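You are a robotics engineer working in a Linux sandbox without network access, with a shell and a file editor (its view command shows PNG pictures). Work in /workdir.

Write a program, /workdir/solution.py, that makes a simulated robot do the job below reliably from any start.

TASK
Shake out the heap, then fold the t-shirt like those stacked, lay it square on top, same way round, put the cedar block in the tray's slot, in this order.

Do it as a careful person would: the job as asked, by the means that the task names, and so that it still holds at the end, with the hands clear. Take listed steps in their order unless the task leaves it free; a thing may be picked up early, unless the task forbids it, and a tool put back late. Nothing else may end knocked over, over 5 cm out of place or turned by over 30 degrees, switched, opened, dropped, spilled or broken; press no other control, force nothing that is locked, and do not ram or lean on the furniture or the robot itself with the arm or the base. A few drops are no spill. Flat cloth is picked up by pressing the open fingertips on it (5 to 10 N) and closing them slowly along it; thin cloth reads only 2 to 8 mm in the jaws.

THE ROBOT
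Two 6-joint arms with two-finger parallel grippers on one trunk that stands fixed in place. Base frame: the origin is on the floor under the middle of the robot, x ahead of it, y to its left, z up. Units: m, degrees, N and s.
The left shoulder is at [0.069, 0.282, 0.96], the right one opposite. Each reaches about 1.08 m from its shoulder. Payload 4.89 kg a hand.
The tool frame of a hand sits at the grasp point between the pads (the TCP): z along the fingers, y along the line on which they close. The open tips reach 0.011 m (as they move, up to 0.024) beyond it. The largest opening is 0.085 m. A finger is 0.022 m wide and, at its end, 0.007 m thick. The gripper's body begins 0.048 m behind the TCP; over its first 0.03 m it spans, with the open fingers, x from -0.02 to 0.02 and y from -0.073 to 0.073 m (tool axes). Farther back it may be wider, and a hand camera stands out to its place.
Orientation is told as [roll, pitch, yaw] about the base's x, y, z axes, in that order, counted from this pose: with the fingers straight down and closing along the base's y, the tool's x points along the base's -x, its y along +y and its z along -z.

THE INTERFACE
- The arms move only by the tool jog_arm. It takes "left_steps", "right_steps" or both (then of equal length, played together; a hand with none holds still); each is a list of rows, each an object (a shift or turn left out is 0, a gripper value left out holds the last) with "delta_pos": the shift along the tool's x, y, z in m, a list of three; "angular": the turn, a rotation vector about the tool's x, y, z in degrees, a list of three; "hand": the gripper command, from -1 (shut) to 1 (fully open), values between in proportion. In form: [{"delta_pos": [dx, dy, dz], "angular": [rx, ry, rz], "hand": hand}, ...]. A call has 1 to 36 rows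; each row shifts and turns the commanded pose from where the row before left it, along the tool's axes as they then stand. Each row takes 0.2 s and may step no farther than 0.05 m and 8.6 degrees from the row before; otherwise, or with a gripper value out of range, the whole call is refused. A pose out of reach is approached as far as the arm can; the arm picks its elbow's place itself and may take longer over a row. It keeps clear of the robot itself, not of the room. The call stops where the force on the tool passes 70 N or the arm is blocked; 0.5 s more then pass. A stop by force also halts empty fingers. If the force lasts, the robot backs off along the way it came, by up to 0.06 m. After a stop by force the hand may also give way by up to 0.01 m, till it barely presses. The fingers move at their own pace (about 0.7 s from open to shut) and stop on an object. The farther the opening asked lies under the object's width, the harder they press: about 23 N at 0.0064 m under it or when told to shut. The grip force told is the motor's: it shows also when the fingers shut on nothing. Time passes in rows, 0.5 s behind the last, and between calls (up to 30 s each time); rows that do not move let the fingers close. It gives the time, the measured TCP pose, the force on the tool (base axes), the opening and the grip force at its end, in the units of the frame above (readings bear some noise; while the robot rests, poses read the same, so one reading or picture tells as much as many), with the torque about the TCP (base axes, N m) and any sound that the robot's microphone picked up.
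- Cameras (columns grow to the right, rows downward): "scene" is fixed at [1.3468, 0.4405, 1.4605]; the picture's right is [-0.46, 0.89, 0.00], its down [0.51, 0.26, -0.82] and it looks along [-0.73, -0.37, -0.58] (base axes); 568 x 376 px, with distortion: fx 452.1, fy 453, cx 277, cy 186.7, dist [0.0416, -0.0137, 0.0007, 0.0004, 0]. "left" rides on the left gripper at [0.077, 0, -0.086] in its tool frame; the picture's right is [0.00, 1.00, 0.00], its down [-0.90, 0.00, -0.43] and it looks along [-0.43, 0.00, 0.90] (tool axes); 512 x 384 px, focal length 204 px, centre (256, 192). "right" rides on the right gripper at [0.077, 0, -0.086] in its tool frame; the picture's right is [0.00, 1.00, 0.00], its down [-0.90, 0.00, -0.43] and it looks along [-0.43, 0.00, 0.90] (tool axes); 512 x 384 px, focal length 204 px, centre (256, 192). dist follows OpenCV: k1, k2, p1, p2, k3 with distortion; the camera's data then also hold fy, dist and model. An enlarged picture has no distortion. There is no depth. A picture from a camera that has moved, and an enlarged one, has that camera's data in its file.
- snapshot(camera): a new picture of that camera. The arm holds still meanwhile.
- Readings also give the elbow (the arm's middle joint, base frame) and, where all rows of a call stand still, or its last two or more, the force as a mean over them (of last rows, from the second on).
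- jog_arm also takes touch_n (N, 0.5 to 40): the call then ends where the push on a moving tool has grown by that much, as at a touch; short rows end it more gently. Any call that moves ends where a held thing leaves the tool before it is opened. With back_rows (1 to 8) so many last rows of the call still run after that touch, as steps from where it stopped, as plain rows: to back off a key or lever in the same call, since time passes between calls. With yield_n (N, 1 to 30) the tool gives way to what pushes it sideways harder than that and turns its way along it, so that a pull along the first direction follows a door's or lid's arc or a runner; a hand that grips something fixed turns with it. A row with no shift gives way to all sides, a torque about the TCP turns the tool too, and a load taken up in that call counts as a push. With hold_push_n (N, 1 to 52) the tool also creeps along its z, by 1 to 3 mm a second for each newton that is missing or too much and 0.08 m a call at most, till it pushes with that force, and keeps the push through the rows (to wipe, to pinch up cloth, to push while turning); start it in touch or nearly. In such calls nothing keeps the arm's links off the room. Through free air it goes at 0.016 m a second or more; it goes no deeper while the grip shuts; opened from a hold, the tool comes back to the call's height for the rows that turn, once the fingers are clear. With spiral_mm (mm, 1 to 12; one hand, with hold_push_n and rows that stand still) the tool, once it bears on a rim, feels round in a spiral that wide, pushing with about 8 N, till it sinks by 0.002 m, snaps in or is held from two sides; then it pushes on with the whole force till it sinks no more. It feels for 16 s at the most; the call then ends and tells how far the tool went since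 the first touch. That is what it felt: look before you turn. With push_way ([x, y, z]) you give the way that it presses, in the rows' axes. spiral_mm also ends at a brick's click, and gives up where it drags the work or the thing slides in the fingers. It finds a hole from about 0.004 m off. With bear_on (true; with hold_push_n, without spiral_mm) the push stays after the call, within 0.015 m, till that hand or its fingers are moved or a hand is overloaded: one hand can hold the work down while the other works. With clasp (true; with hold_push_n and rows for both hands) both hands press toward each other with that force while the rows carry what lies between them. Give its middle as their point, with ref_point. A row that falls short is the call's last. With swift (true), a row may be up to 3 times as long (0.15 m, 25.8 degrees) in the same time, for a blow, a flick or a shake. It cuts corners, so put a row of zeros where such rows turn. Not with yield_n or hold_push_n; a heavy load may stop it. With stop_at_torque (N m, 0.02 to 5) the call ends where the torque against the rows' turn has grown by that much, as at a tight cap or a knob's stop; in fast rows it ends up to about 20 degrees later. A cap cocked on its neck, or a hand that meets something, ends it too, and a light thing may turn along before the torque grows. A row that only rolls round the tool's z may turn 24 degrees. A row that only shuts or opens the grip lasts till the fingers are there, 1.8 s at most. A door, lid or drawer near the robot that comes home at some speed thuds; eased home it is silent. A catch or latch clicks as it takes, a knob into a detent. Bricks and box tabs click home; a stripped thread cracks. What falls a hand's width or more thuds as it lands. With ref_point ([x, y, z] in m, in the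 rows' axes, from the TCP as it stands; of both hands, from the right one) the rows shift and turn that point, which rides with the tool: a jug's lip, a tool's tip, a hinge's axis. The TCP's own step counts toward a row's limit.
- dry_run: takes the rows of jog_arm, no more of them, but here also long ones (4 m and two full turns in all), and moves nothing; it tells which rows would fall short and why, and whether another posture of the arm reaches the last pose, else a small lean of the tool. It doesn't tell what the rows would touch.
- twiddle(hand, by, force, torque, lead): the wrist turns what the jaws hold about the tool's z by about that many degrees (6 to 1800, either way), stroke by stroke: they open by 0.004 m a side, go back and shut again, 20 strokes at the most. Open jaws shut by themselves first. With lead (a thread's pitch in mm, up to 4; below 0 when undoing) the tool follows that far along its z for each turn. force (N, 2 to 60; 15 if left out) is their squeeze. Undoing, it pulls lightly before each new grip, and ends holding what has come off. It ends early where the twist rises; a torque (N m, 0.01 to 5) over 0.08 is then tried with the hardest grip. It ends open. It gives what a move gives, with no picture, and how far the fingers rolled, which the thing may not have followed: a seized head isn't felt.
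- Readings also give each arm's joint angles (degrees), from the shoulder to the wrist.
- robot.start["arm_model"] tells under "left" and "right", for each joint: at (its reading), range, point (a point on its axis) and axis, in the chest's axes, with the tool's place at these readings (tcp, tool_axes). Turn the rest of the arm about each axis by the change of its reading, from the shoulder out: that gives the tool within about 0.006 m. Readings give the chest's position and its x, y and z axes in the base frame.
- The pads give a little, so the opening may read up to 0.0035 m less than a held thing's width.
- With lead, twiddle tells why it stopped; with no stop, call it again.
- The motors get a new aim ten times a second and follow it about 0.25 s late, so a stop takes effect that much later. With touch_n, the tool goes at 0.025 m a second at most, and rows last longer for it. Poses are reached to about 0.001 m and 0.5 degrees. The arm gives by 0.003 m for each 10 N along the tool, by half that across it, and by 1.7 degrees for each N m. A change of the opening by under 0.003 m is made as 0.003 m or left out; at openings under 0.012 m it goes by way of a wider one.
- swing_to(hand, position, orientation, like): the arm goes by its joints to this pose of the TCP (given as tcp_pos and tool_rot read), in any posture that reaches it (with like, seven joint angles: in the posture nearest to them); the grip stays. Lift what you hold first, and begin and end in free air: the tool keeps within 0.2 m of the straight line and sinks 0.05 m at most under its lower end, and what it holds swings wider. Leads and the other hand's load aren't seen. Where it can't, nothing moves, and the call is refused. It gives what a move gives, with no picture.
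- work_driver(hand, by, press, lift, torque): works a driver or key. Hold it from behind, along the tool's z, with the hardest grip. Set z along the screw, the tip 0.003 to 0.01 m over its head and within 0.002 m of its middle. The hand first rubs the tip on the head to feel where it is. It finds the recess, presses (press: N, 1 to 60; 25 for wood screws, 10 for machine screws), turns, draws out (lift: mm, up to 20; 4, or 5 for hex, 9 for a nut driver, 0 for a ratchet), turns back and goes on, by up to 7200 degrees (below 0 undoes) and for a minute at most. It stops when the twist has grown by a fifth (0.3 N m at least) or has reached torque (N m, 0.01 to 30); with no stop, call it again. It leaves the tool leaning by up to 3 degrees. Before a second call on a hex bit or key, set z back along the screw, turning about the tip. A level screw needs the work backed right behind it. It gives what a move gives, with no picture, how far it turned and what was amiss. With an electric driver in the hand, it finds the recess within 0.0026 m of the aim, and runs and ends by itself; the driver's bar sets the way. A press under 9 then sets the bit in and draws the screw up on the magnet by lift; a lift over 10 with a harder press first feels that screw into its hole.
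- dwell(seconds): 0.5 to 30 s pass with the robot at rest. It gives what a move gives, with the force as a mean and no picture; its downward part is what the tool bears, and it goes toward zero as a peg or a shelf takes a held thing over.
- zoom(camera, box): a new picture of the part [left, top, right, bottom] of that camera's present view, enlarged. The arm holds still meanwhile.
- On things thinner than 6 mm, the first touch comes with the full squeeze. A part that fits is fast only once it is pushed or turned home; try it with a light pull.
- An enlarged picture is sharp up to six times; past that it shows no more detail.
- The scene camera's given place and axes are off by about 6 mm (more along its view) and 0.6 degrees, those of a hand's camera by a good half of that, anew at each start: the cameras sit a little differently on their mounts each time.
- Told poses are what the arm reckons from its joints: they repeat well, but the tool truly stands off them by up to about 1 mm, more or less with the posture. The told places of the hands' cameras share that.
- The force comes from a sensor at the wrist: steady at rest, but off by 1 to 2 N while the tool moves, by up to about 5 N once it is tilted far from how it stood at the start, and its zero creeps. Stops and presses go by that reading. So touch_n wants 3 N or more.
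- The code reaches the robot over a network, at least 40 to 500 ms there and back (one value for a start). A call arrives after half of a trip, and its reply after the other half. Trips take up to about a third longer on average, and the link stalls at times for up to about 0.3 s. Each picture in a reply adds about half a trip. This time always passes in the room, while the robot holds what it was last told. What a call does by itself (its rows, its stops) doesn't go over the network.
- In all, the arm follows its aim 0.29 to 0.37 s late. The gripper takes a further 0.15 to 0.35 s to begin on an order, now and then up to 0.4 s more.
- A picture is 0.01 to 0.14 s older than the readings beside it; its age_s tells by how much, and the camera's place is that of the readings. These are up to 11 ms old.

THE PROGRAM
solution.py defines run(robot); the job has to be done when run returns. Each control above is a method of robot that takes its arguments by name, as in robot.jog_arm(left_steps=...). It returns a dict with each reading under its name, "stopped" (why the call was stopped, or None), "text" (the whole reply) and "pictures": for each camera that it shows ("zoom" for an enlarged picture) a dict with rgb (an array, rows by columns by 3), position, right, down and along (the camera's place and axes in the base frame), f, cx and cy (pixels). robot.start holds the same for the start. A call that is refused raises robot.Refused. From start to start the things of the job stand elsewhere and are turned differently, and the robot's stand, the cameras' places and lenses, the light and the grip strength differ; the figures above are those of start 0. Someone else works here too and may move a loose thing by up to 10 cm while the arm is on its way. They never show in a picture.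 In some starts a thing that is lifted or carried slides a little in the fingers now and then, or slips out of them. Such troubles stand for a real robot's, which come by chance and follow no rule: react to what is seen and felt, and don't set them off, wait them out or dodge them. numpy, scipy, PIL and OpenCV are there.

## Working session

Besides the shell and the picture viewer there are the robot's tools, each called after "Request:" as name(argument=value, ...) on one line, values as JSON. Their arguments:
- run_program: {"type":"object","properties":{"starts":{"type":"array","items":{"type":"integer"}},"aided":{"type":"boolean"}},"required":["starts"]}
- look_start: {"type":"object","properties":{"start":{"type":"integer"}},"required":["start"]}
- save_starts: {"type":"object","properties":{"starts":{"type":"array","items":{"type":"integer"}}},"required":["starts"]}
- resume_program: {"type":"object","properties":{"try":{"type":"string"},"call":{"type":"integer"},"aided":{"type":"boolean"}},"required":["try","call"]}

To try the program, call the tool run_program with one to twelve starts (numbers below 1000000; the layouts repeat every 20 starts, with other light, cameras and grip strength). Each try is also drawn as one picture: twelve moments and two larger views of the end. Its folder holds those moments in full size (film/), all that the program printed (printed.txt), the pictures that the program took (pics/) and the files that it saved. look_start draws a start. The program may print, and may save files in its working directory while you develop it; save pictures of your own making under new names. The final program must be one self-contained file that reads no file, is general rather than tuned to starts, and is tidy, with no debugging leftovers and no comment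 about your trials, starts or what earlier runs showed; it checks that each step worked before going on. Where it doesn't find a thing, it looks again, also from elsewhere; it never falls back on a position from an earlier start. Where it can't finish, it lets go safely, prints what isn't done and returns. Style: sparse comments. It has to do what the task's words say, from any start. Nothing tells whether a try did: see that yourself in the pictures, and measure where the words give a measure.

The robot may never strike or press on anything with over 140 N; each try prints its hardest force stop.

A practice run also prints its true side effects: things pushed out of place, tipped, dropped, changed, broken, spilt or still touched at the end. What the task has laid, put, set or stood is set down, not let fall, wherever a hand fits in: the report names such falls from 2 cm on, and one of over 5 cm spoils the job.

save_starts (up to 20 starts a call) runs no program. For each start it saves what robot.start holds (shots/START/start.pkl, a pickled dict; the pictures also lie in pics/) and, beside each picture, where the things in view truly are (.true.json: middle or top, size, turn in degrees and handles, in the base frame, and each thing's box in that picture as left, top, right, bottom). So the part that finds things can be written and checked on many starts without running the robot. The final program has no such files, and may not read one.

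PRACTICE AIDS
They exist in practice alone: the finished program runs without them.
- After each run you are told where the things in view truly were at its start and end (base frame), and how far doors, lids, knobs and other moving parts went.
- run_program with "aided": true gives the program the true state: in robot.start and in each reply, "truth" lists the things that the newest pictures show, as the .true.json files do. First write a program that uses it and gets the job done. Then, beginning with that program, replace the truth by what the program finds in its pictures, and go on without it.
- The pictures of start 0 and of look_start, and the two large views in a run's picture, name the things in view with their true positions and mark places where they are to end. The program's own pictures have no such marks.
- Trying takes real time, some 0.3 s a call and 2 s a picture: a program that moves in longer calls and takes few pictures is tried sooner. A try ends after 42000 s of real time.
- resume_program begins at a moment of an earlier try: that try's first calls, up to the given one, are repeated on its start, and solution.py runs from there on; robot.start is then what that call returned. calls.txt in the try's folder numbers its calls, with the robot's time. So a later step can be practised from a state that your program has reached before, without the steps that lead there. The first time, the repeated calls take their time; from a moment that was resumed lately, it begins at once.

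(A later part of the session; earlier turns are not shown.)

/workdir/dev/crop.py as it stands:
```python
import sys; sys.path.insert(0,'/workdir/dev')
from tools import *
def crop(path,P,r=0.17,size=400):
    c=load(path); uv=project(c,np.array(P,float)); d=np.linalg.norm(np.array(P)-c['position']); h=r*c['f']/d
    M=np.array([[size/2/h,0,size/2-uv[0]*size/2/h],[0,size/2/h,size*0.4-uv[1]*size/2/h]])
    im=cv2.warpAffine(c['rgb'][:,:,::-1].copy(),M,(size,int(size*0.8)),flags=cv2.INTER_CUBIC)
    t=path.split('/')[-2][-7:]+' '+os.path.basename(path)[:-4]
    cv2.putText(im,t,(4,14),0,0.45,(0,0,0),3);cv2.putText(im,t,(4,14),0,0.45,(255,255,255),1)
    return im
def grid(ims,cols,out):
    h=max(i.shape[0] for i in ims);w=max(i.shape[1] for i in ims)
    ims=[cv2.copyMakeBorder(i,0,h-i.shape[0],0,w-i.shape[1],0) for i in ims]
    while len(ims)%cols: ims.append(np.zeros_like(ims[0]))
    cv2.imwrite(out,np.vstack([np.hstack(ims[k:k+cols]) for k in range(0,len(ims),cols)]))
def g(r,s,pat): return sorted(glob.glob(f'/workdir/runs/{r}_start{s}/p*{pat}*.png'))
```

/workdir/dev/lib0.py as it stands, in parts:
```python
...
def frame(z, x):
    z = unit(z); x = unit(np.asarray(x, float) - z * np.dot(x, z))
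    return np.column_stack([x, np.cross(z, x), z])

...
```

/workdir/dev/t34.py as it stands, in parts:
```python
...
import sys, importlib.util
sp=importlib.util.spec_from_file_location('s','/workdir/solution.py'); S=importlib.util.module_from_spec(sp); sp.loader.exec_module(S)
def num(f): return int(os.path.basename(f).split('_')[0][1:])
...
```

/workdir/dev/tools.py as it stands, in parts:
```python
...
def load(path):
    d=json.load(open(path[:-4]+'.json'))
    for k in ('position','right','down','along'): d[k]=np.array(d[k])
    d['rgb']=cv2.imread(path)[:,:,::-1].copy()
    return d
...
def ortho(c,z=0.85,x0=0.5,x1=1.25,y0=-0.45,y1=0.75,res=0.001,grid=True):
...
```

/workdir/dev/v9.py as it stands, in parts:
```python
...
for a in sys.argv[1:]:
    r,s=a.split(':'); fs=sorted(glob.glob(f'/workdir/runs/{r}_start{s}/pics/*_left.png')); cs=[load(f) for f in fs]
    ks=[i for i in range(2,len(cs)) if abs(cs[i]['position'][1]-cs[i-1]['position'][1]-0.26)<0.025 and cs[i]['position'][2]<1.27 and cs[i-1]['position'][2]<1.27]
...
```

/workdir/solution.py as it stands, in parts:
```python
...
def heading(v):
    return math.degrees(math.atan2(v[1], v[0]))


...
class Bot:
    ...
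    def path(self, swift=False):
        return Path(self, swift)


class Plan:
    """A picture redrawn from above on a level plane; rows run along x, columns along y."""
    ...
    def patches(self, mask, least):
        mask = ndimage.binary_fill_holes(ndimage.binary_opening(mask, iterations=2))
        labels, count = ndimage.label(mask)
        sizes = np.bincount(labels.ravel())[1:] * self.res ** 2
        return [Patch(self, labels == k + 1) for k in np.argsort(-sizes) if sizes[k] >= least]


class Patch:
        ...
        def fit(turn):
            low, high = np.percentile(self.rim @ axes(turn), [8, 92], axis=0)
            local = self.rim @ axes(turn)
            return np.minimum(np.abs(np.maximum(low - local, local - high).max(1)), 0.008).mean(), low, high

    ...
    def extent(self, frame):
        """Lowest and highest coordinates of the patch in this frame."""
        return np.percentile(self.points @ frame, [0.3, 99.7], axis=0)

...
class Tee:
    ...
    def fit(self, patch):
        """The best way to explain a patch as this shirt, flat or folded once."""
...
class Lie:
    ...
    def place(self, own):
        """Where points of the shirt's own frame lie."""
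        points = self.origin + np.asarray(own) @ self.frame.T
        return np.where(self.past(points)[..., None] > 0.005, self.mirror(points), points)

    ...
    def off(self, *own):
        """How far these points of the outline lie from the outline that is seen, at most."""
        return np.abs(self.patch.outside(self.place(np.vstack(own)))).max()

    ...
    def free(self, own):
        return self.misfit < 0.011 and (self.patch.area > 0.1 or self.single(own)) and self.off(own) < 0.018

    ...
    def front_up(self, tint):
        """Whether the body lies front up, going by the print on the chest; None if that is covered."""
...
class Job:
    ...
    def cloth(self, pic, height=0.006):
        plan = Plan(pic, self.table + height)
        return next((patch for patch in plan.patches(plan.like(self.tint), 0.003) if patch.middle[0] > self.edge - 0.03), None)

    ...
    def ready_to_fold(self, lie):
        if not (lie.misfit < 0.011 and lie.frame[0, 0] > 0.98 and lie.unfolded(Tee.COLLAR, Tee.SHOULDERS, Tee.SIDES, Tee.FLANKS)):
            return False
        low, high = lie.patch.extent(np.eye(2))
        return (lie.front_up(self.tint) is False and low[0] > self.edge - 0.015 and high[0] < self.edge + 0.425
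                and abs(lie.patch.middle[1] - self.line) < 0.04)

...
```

```bash
cd /workdir/dev && python3 v9.py $(for s in 2012 2013 2014 2015 2016 2017 2018 2019 3100 3207 3313 3418; do echo 024:$s; done)
```

```text
2012 pile [192. 174.] shirt [208. 188.] edges near/right/far/left mm [-11.  -0.   5.  14.] turn -2.0 stick out 5
2013 pile [182. 166.] shirt [194. 196.] edges near/right/far/left mm [ -2. -20.  10.  10.] turn 0.0 stick out 5
2014 pile [182. 166.] shirt [189. 168.] edges near/right/far/left mm [-2.  6.  6.  6.] turn 4.0 stick out 5
2015 pile [180. 165.] shirt [189. 185.] edges near/right/far/left mm [-8. -6.  2. 13.] turn 2.5 stick out 6
2016 pile [182. 167.] shirt [190. 167.] edges near/right/far/left mm [-5. -1.  2. -1.] turn 1.5 stick out 4
2017 pile [179. 163.] shirt [185. 166.] edges near/right/far/left mm [-7.  0. -2.  3.] turn 1.5 stick out 5
2018 pile [184. 169.] shirt [192. 184.] edges near/right/far/left mm [-9. -5. -4. 10.] turn 2.0 stick out 5
2019 pile [180. 164.] shirt [185. 172.] edges near/right/far/left mm [-9. -4. -5.  3.] turn 3.0 stick out 4
3100 pile [186. 170.] shirt [190. 183.] edges near/right/far/left mm [-16.   6. -11.  14.] turn -3.5 stick out 8
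3207 pile [183. 167.] shirt [188. 179.] edges near/right/far/left mm [-5. -6.  2.  8.] turn 2.0 stick out 5
3313 pile [184. 169.] shirt [185. 206.] edges near/right/far/left mm [  8. -16.   8.  21.] turn 4.5 stick out 4
3418 pile [185. 169.] shirt [197. 181.] edges near/right/far/left mm [ -9. -10.   3.   4.] turn -3.0 stick out 13
```

View /workdir/dev/a.png

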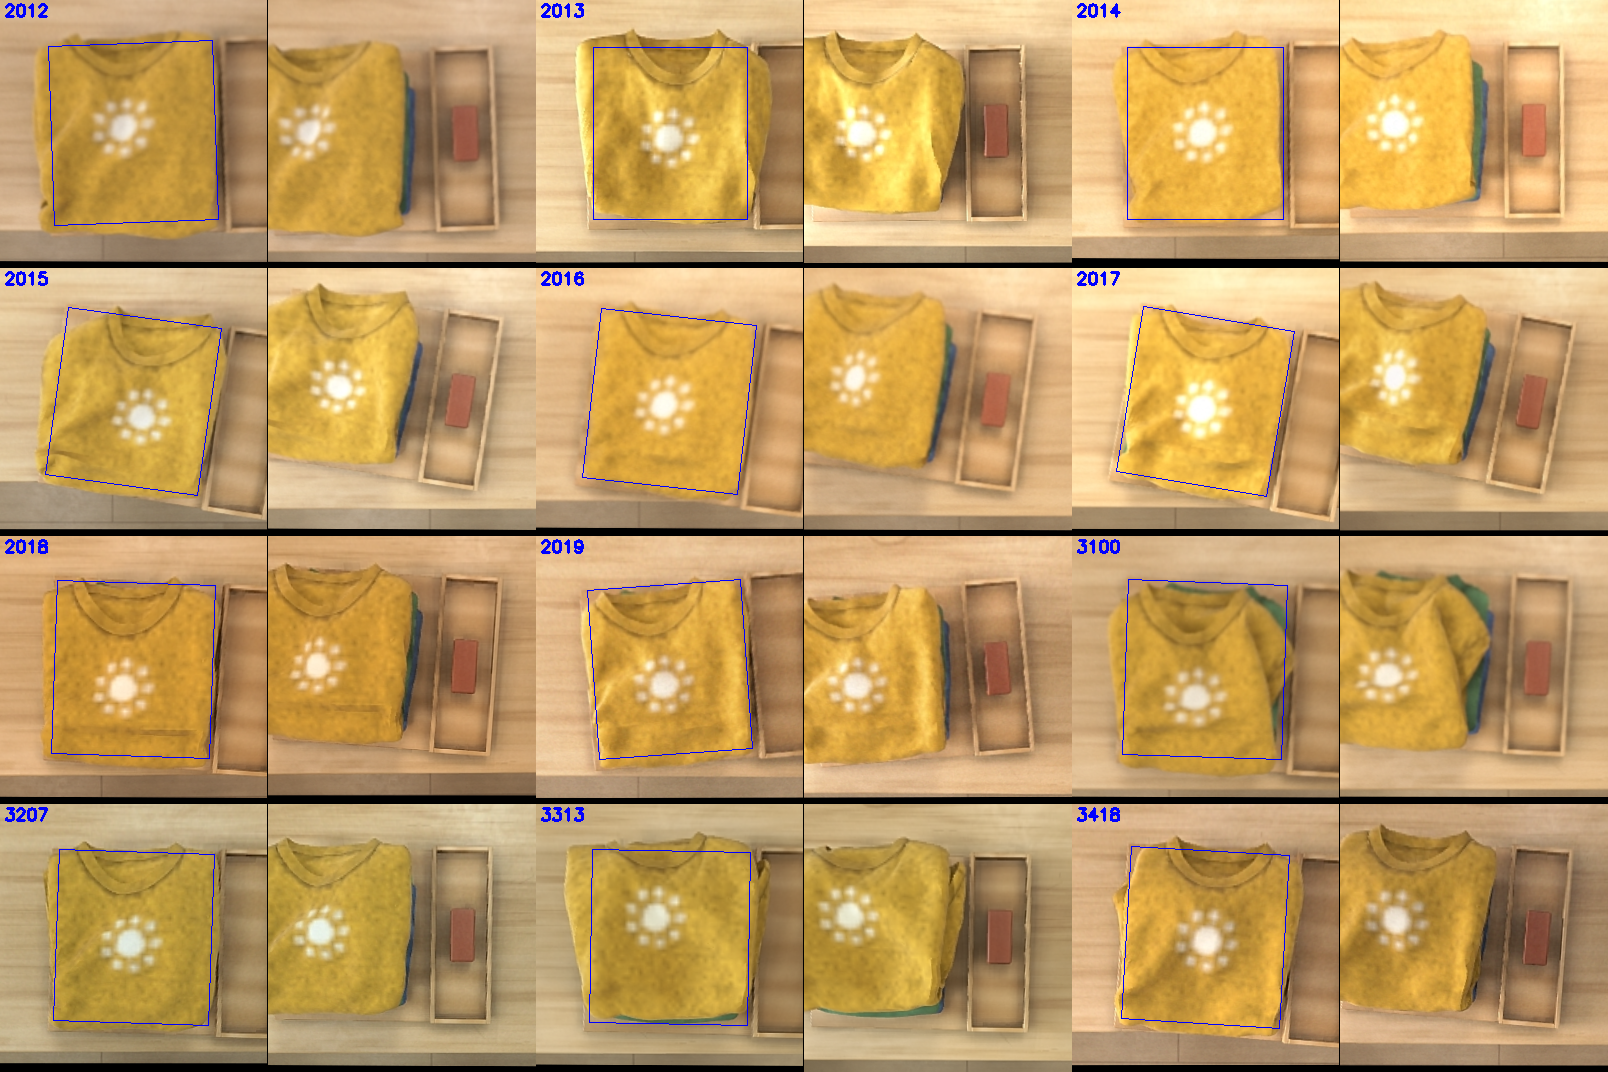

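```bash
cd /workdir/dev && cat > v10.py <<'EOF'
from crop import *
import sys, importlib.util
sp=importlib.util.spec_from_file_location('s','/workdir/solution.py'); S=importlib.util.module_from_spec(sp); sp.loader.exec_module(S)
r,s=sys.argv[1].split(':'); out=sys.argv[2]; lo=int(sys.argv[3]) if len(sys.argv)>3 else 0; hi=int(sys.argv[4]) if len(sys.argv)>4 else 9999
fs=sorted(glob.glob(f'/workdir/runs/{r}_start{s}/pics/*_left.png')); cs=[load(f) for f in fs]
first=S.Plan(cs[1],0.85); near=first.seen&(first.xy[...,0]>0.6)&(first.xy[...,0]<1.0)
th=first.patches(near&(np.linalg.norm(first.tint,axis=-1)>0.3),0.012); heap=min(th[:3],key=lambda t:abs(t.middle[1]))
job=S.Job(None); job.tint=heap.tint; ims=[]
n=[int(os.path.basename(f)[:3]) for f in fs]
for i,(f,c) in enumerate(zip(fs,cs)):
    if c['position'][2]<1.3 or not lo<=n[i]<=hi: continue
    if i+1<len(n) and n[i+1]==n[i]+1: continue
    p=job.cloth(c); res=0.0028
    im=ortho(c,0.856,0.52,1.1,-0.3,0.42,res,False)
    if p is not None:
        lie=job.tee.fit(p); T=S.Tee
        q=lie.place(job.tee.rim)
        for x,y in q: cv2.circle(im,(int((0.42-y)/res),int((1.1-x)/res)),1,(255,0,0),-1)
        print(n[i],'mis %.1f area %.3f flat %d head %4.0f front %s hem %d sh %d'%(lie.misfit*1000,p.area,lie.flat,S.heading(lie.frame[:,0]),lie.front_up(job.tint),lie.free(T.HEM),lie.free(T.SHOULDERS)),'off',[int(1000*lie.off(x)) for x in (T.COLLAR,T.SHOULDERS,T.SIDES,T.FLANKS,T.HEM)],'x',np.round(p.extent(np.eye(2))[:,0],3),'y %.3f'%p.middle[1],'ready',job.ready_to_fold(lie))
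    cv2.putText(im,str(n[i]),(4,16),0,0.55,(255,0,0),2); ims.append(im)
grid(ims,6,out)
EOF
python3 v10.py 024:2015 a.png; echo; python3 v10.py 024:2019 b.png
```

```text
2 mis 32.7 area 0.021 flat 1 head -175 front True hem 0 sh 0 off [252, 261, 135, 109, 110] x [0.752 0.91 ] y 0.076 ready False
19 mis 32.7 area 0.021 flat 1 head -174 front True hem 0 sh 0 off [251, 259, 133, 107, 108] x [0.752 0.91 ] y 0.075 ready False
32 mis 20.7 area 0.044 flat 0 head -110 front None hem 0 sh 0 off [3, 10, 6, 63, 107] x [0.612 0.796] y 0.044 ready False
62 mis 19.2 area 0.047 flat 0 head -145 front True hem 0 sh 0 off [5, 55, 59, 109, 150] x [0.627 0.832] y 0.021 ready False
73 mis 2.9 area 0.081 flat 0 head   -2 front True hem 1 sh 0 off [114, 49, 1, 1, 7] x [0.62 0.88] y 0.032 ready False
81 mis 10.0 area 0.057 flat 1 head    8 front True hem 1 sh 0 off [144, 164, 13, 13, 4] x [0.646 0.916] y 0.059 ready False
94 mis 12.5 area 0.089 flat 0 head   -4 front None hem 0 sh 0 off [57, 23, 27, 5, 13] x [0.68  1.002] y 0.064 ready False
105 mis 7.8 area 0.098 flat 0 head -177 front False hem 0 sh 1 off [19, 1, 3, 1, 11] x [0.634 0.956] y 0.048 ready False
114 mis 13.3 area 0.096 flat 0 head  -70 front False hem 0 sh 0 off [55, 21, 7, 43, 44] x [0.628 0.972] y 0.035 ready False
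116 mis 13.2 area 0.096 flat 0 head  -70 front False hem 0 sh 0 off [55, 19, 7, 41, 46] x [0.628 0.972] y 0.034 ready False
149 mis 5.4 area 0.087 flat 0 head    4 front True hem 1 sh 0 off [44, 43, 1, 3, 7] x [0.612 0.904] y 0.047 ready False
156 mis 10.0 area 0.059 flat 1 head    6 front True hem 1 sh 0 off [171, 168, 9, 9, 1] x [0.65  0.918] y 0.068 ready False
169 mis 10.5 area 0.106 flat 1 head   -1 front False hem 1 sh 1 off [6, 9, 5, 7, 13] x [0.62  0.992] y 0.056 ready True
181 mis 5.1 area 0.083 flat 0 head   -1 front None hem 0 sh 0 off [19, 20, 65, 35, 9] x [0.62  0.992] y 0.023 ready False
196 mis 8.1 area 0.057 flat 0 head    1 front None hem 0 sh 0 off [26, 9, 29, 17, 3] x [0.624 0.996] y 0.073 ready False
202 mis 19.7 area 0.031 flat 0 head  174 front True hem 0 sh 0 off [203, 175, 67, 45, 13] x [0.62  0.805] y 0.074 ready False
214 mis 19.6 area 0.031 flat 0 head   -9 front False hem 0 sh 0 off [203, 171, 67, 42, 3] x [0.62  0.806] y 0.074 ready False
220 mis 29.5 area 0.047 flat 1 head  172 front True hem 0 sh 0 off [163, 169, 62, 67, 69] x [0.594 0.82 ] y 0.447 ready False
236 mis 21.1 area 0.037 flat 0 head -137 front False hem 0 sh 0 off [160, 147, 31, 29, 7] x [0.682 0.908] y 0.607 ready False
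246 mis 21.0 area 0.037 flat 0 head -136 front False hem 0 sh 0 off [159, 147, 31, 29, 7] x [0.682 0.908] y 0.607 ready False
259 mis 21.0 area 0.037 flat 0 head -169 front True hem 0 sh 0 off [160, 148, 32, 30, 7] x [0.682 0.908] y 0.607 ready False

2 mis 32.6 area 0.021 flat 1 head  -93 front True hem 0 sh 0 off [90, 151, 228, 273, 304] x [0.748 0.906] y 0.070 ready False
19 mis 32.5 area 0.021 flat 1 head  -93 front True hem 0 sh 0 off [92, 151, 225, 270, 303] x [0.748 0.906] y 0.070 ready False
32 mis 22.0 area 0.039 flat 0 head  -78 front False hem 0 sh 0 off [115, 107, 48, 14, 17] x [0.61  0.786] y 0.049 ready False
61 mis 6.0 area 0.070 flat 0 head -147 front True hem 0 sh 1 off [4, 3, 78, 57, 27] x [0.62  0.854] y 0.052 ready False
73 mis 12.4 area 0.098 flat 0 head   -3 front False hem 0 sh 0 off [23, 34, 12, 21, 4] x [0.608 0.968] y 0.040 ready False
84 mis 4.7 area 0.092 flat 0 head  -76 front None hem 0 sh 0 off [14, 40, 21, 1, 10] x [0.624 0.904] y 0.069 ready False
96 mis 5.4 area 0.088 flat 0 head  -73 front None hem 0 sh 0 off [11, 45, 27, 15, 13] x [0.618 0.884] y 0.067 ready False
107 mis 3.9 area 0.087 flat 0 head  -75 front None hem 0 sh 0 off [5, 54, 35, 23, 11] x [0.618 0.88 ] y 0.081 ready False
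116 mis 3.8 area 0.084 flat 0 head  -75 front None hem 0 sh 0 off [3, 61, 43, 29, 7] x [0.62  0.874] y 0.073 ready False
118 mis 3.9 area 0.084 flat 0 head  -75 front None hem 0 sh 0 off [5, 61, 43, 28, 9] x [0.62  0.874] y 0.073 ready False
129 mis 3.7 area 0.081 flat 0 head  -76 front None hem 0 sh 0 off [11, 61, 51, 28, 9] x [0.618 0.868] y 0.070 ready False
139 mis 4.3 area 0.079 flat 0 head  -75 front None hem 1 sh 0 off [20, 61, 57, 23, 9] x [0.616 0.86 ] y 0.069 ready False
152 mis 7.3 area 0.095 flat 0 head   -2 front None hem 0 sh 0 off [10, 27, 27, 29, 9] x [0.606 0.98 ] y 0.080 ready False
155 mis 7.9 area 0.094 flat 0 head   -3 front False hem 0 sh 0 off [7, 25, 27, 33, 4] x [0.606 0.978] y 0.081 ready False
171 mis 7.7 area 0.067 flat 0 head  145 front None hem 0 sh 1 off [4, 3, 66, 40, 35] x [0.626 0.856] y 0.064 ready False
181 mis 9.8 area 0.104 flat 0 head    0 front False hem 1 sh 1 off [11, 4, 11, 17, 4] x [0.61 0.97] y 0.057 ready False
193 mis 8.1 area 0.104 flat 0 head    4 front False hem 1 sh 1 off [1, 3, 1, 3, 6] x [0.63  0.984] y 0.056 ready True
205 mis 6.5 area 0.079 flat 0 head   -3 front None hem 0 sh 0 off [17, 18, 71, 33, 11] x [0.632 1.   ] y 0.015 ready False
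218 mis 9.8 area 0.056 flat 0 head -179 front None hem 0 sh 0 off [9, 17, 45, 43, 9] x [0.632 1.002] y 0.050 ready False
224 mis 18.4 area 0.029 flat 0 head    2 front True hem 0 sh 0 off [200, 169, 51, 41, 3] x [0.628 0.812] y 0.045 ready False
236 mis 18.4 area 0.029 flat 0 head    1 front True hem 0 sh 0 off [202, 169, 51, 38, 5] x [0.628 0.81 ] y 0.046 ready False
244 mis 17.4 area 0.043 flat 0 head    5 front True hem 0 sh 0 off [170, 137, 76, 25, 13] x [0.63  0.854] y 0.391 ready False
260 mis 23.7 area 0.029 flat 0 head   41 front True hem 0 sh 0 off [185, 153, 37, 11, 21] x [0.668 0.89 ] y 0.594 ready False
269 mis 23.6 area 0.030 flat 0 head   41 front True hem 0 sh 0 off [184, 152, 36, 13, 21] x [0.668 0.89 ] y 0.594 ready False
280 mis 23.7 area 0.029 flat 0 head   41 front True hem 0 sh 0 off [186, 152, 36, 11, 21] x [0.668 0.89 ] y 0.594 ready False
292 mis 23.5 area 0.029 flat 0 head   43 front True hem 0 sh 0 off [184, 153, 38, 13, 19] x [0.668 0.888] y 0.594 ready False
```

View /workdir/dev/a.png

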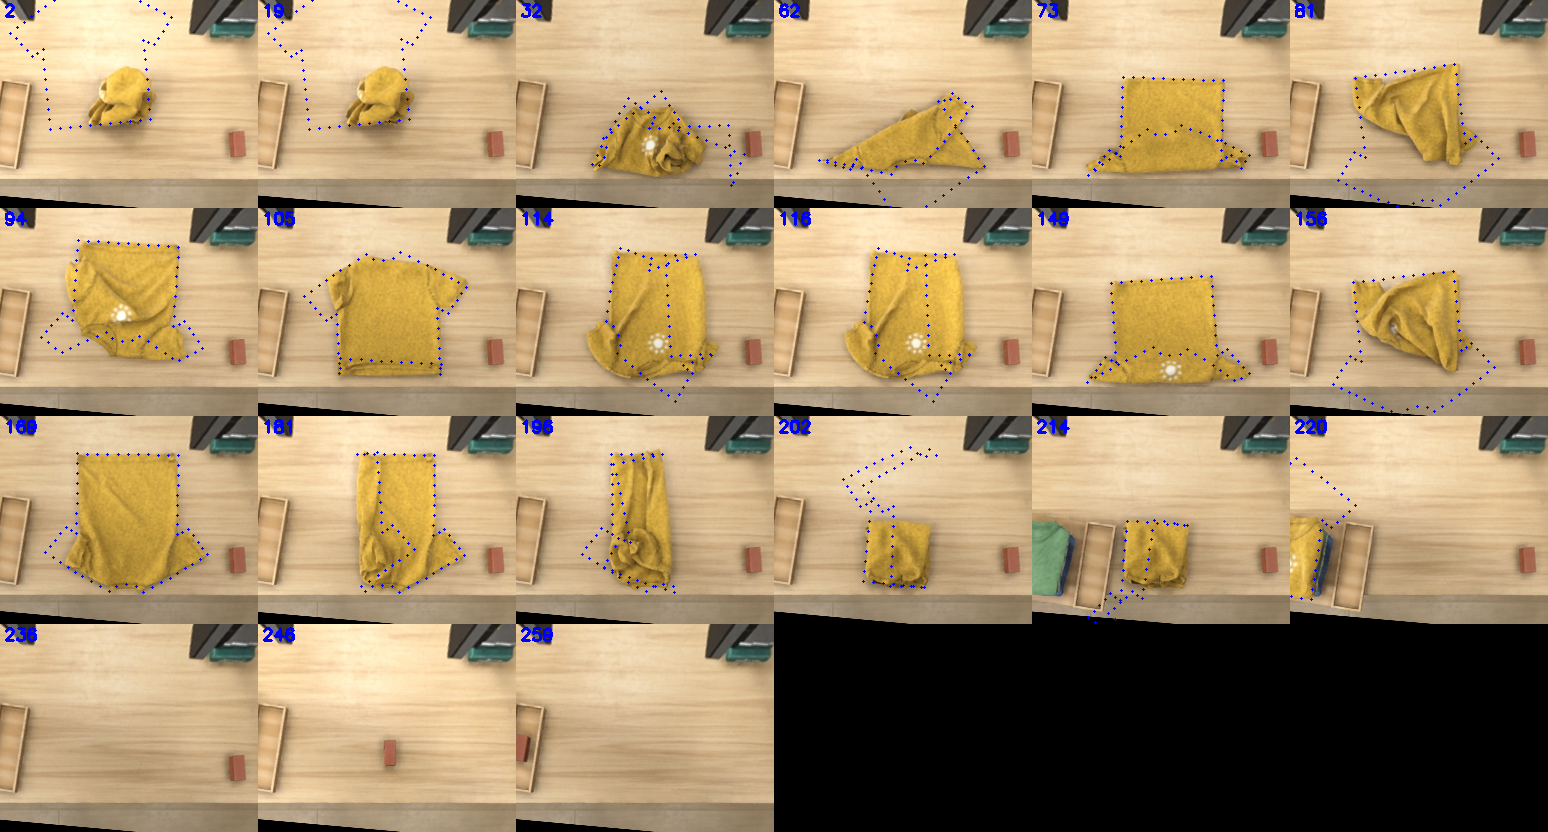

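View /workdir/dev/b.png

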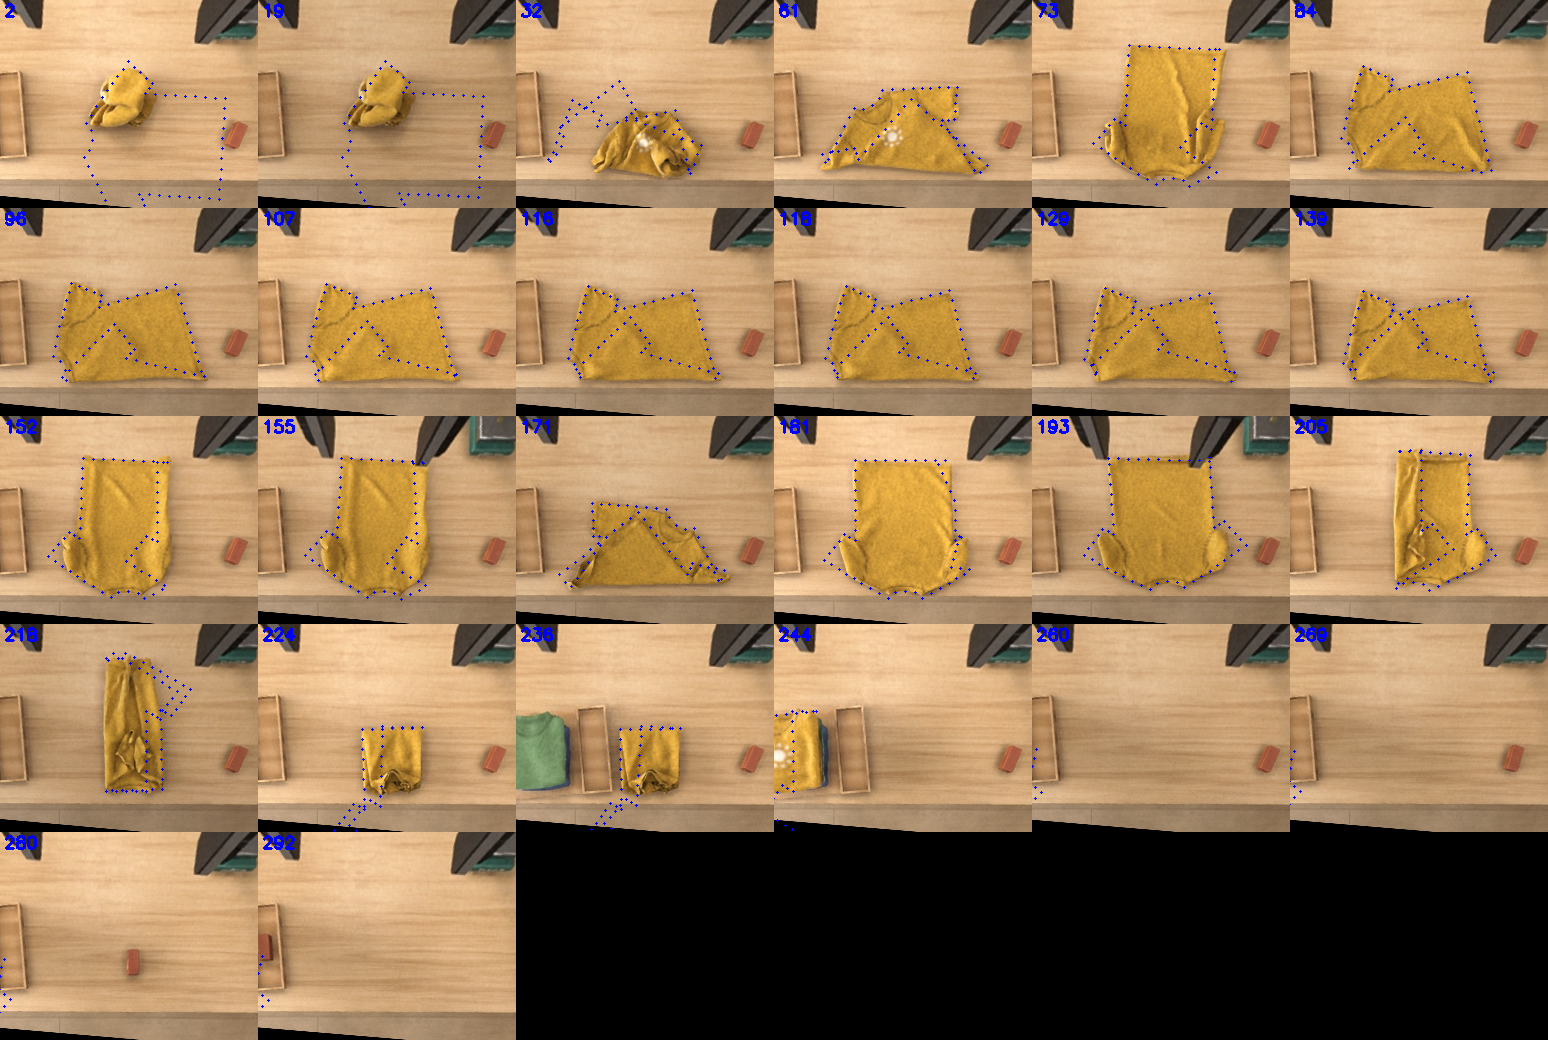

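```bash
cd /workdir/dev && python3 v10.py 024:3313 a.png 0 345; echo; python3 v10.py 024:3313 b.png 346 9999
```

```text
2 mis 31.8 area 0.022 flat 1 head   73 front True hem 0 sh 0 off [260, 255, 125, 104, 105] x [0.758 0.925] y 0.051 ready False
19 mis 31.7 area 0.022 flat 1 head   73 front True hem 0 sh 0 off [260, 256, 125, 106, 105] x [0.759 0.926] y 0.051 ready False
58 mis 4.6 area 0.086 flat 0 head    2 front True hem 1 sh 0 off [70, 39, 5, 3, 1] x [0.64  0.918] y 0.059 ready False
65 mis 13.7 area 0.058 flat 0 head    9 front True hem 0 sh 0 off [1, 52, 6, 18, 11] x [0.668 0.938] y 0.057 ready False
79 mis 10.3 area 0.105 flat 0 head   -1 front False hem 1 sh 1 off [4, 10, 1, 3, 4] x [0.604 0.986] y 0.040 ready False
94 mis 9.4 area 0.105 flat 0 head   -2 front False hem 1 sh 1 off [1, 13, 1, 3, 16] x [0.608 0.986] y 0.041 ready False
110 mis 10.1 area 0.105 flat 0 head   -0 front False hem 0 sh 1 off [3, 10, 1, 3, 21] x [0.61 0.99] y 0.040 ready False
127 mis 6.5 area 0.068 flat 0 head   34 front True hem 0 sh 1 off [4, 1, 58, 33, 7] x [0.634 0.846] y 0.074 ready False
138 mis 10.4 area 0.107 flat 1 head   -0 front False hem 1 sh 1 off [13, 5, 1, 5, 11] x [0.642 1.006] y 0.045 ready True
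148 mis 6.1 area 0.083 flat 0 head   -2 front None hem 0 sh 0 off [14, 11, 66, 49, 9] x [0.64  1.008] y 0.011 ready False
163 mis 8.7 area 0.065 flat 0 head  174 front None hem 0 sh 0 off [16, 9, 79, 52, 11] x [0.638 1.01 ] y 0.037 ready False
170 mis 20.0 area 0.038 flat 0 head   88 front True hem 0 sh 0 off [183, 158, 83, 43, 6] x [0.636 0.838] y 0.033 ready False
182 mis 19.9 area 0.038 flat 0 head   88 front True hem 0 sh 0 off [181, 156, 83, 43, 6] x [0.636 0.838] y 0.034 ready False
188 mis 30.1 area 0.051 flat 1 head  -93 front True hem 0 sh 0 off [148, 143, 69, 52, 49] x [0.656 0.882] y 0.378 ready False
195 mis 17.9 area 0.051 flat 0 head -143 front None hem 0 sh 0 off [43, 73, 66, 85, 103] x [0.656 0.882] y 0.378 ready False
197 mis 18.5 area 0.052 flat 0 head   90 front True hem 0 sh 0 off [148, 126, 59, 55, 16] x [0.646 0.878] y 0.346 ready False
206 mis 29.4 area 0.019 flat 0 head -156 front True hem 0 sh 0 off [197, 200, 101, 103, 120] x [0.655 0.852] y -0.028 ready False
219 mis 29.5 area 0.019 flat 0 head -157 front True hem 0 sh 0 off [199, 204, 102, 105, 122] x [0.656 0.852] y -0.028 ready False
250 mis 7.9 area 0.061 flat 0 head  122 front True hem 0 sh 0 off [19, 3, 49, 9, 27] x [0.644 0.844] y 0.017 ready False
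260 mis 12.9 area 0.054 flat 0 head  -95 front True hem 0 sh 0 off [3, 1, 3, 5, 11] x [0.64  0.821] y 0.022 ready False
268 mis 11.0 area 0.057 flat 0 head   52 front False hem 0 sh 0 off [23, 13, 37, 3, 32] x [0.644 0.836] y 0.034 ready False
283 mis 24.3 area 0.038 flat 0 head    7 front None hem 0 sh 0 off [20, 43, 71, 129, 166] x [0.638 0.773] y 0.034 ready False
293 mis 8.8 area 0.065 flat 0 head  116 front True hem 1 sh 0 off [33, 14, 51, 7, 5] x [0.628 0.826] y 0.023 ready False
305 mis 6.2 area 0.102 flat 0 head    0 front False hem 0 sh 1 off [1, 4, 17, 35, 19] x [0.628 1.002] y 0.037 ready False
314 mis 7.2 area 0.105 flat 0 head    0 front False hem 1 sh 0 off [35, 33, 1, 5, 5] x [0.634 0.998] y 0.053 ready False
332 mis 5.2 area 0.082 flat 0 head  139 front True hem 0 sh 1 off [1, 7, 89, 101, 75] x [0.624 0.902] y 0.051 ready False
342 mis 10.2 area 0.101 flat 0 head    5 front False hem 1 sh 1 off [5, 7, 5, 14, 7] x [0.648 1.006] y 0.050 ready False

348 mis 17.5 area 0.047 flat 0 head  130 front True hem 0 sh 0 off [26, 13, 50, 95, 133] x [0.662 0.974] y 0.012 ready False
370 mis 12.4 area 0.087 flat 0 head  -13 front False hem 0 sh 0 off [5, 3, 25, 4, 23] x [0.69  1.016] y 0.048 ready False
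373 mis 13.0 area 0.087 flat 0 head  -13 front False hem 0 sh 0 off [6, 3, 25, 6, 21] x [0.69  1.016] y 0.048 ready False
396 mis 15.3 area 0.054 flat 0 head  -48 front True hem 0 sh 0 off [12, 10, 44, 15, 17] x [0.636 0.822] y 0.075 ready False
407 mis 9.9 area 0.096 flat 0 head -104 front True hem 0 sh 1 off [5, 10, 1, 5, 21] x [0.636 0.956] y 0.038 ready False
410 mis 10.0 area 0.096 flat 0 head -104 front True hem 0 sh 1 off [5, 10, 1, 5, 21] x [0.636 0.956] y 0.038 ready False
413 mis 10.0 area 0.096 flat 0 head -104 front True hem 0 sh 1 off [5, 7, 1, 5, 21] x [0.636 0.956] y 0.038 ready False
428 mis 9.2 area 0.061 flat 0 head -130 front None hem 0 sh 0 off [7, 10, 33, 9, 13] x [0.64 0.84] y 0.053 ready False
437 mis 10.1 area 0.096 flat 0 head -107 front True hem 0 sh 1 off [4, 7, 9, 4, 15] x [0.62 0.93] y 0.057 ready False
440 mis 10.1 area 0.096 flat 0 head -107 front True hem 0 sh 1 off [4, 7, 9, 4, 15] x [0.62 0.93] y 0.057 ready False
443 mis 10.1 area 0.096 flat 0 head -107 front True hem 0 sh 1 off [5, 7, 7, 5, 14] x [0.62 0.93] y 0.057 ready False
465 mis 4.1 area 0.077 flat 0 head -140 front True hem 0 sh 1 off [1, 4, 91, 86, 61] x [0.644 0.908] y 0.069 ready False
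477 mis 7.6 area 0.099 flat 0 head   -7 front False hem 0 sh 0 off [7, 14, 3, 1, 1] x [0.62  0.996] y 0.030 ready False
486 mis 7.4 area 0.099 flat 0 head -178 front True hem 1 sh 0 off [51, 27, 3, 1, 11] x [0.63  0.974] y 0.060 ready False
497 mis 7.0 area 0.111 flat 1 head    1 front False hem 1 sh 1 off [1, 1, 3, 3, 1] x [0.63  1.004] y 0.048 ready True
508 mis 5.0 area 0.082 flat 0 head    0 front None hem 0 sh 0 off [1, 21, 64, 45, 4] x [0.632 1.007] y 0.008 ready False
520 mis 7.2 area 0.063 flat 0 head   -5 front True hem 0 sh 0 off [20, 15, 61, 47, 19] x [0.632 1.008] y 0.034 ready False
526 mis 17.8 area 0.034 flat 0 head   -1 front True hem 0 sh 0 off [188, 151, 77, 43, 3] x [0.63  0.826] y 0.029 ready False
538 mis 17.7 area 0.035 flat 0 head   -1 front True hem 0 sh 0 off [185, 149, 79, 42, 1] x [0.632 0.828] y 0.030 ready False
543 mis 19.5 area 0.034 flat 0 head  179 front True hem 0 sh 0 off [195, 159, 77, 45, 13] x [0.628 0.824] y 0.032 ready False
548 mis 30.6 area 0.050 flat 1 head    7 front True hem 0 sh 0 off [169, 148, 33, 23, 41] x [0.674 0.894] y 0.367 ready False
563 mis 20.0 area 0.045 flat 0 head -148 front False hem 0 sh 0 off [18, 21, 35, 99, 142] x [0.696 0.91 ] y 0.587 ready False
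574 mis 19.8 area 0.044 flat 0 head -151 front None hem 0 sh 0 off [7, 28, 36, 99, 141] x [0.698 0.91 ] y 0.585 ready False
586 mis 19.6 area 0.043 flat 0 head -157 front True hem 0 sh 0 off [20, 7, 31, 99, 141] x [0.696 0.91 ] y 0.584 ready False
```

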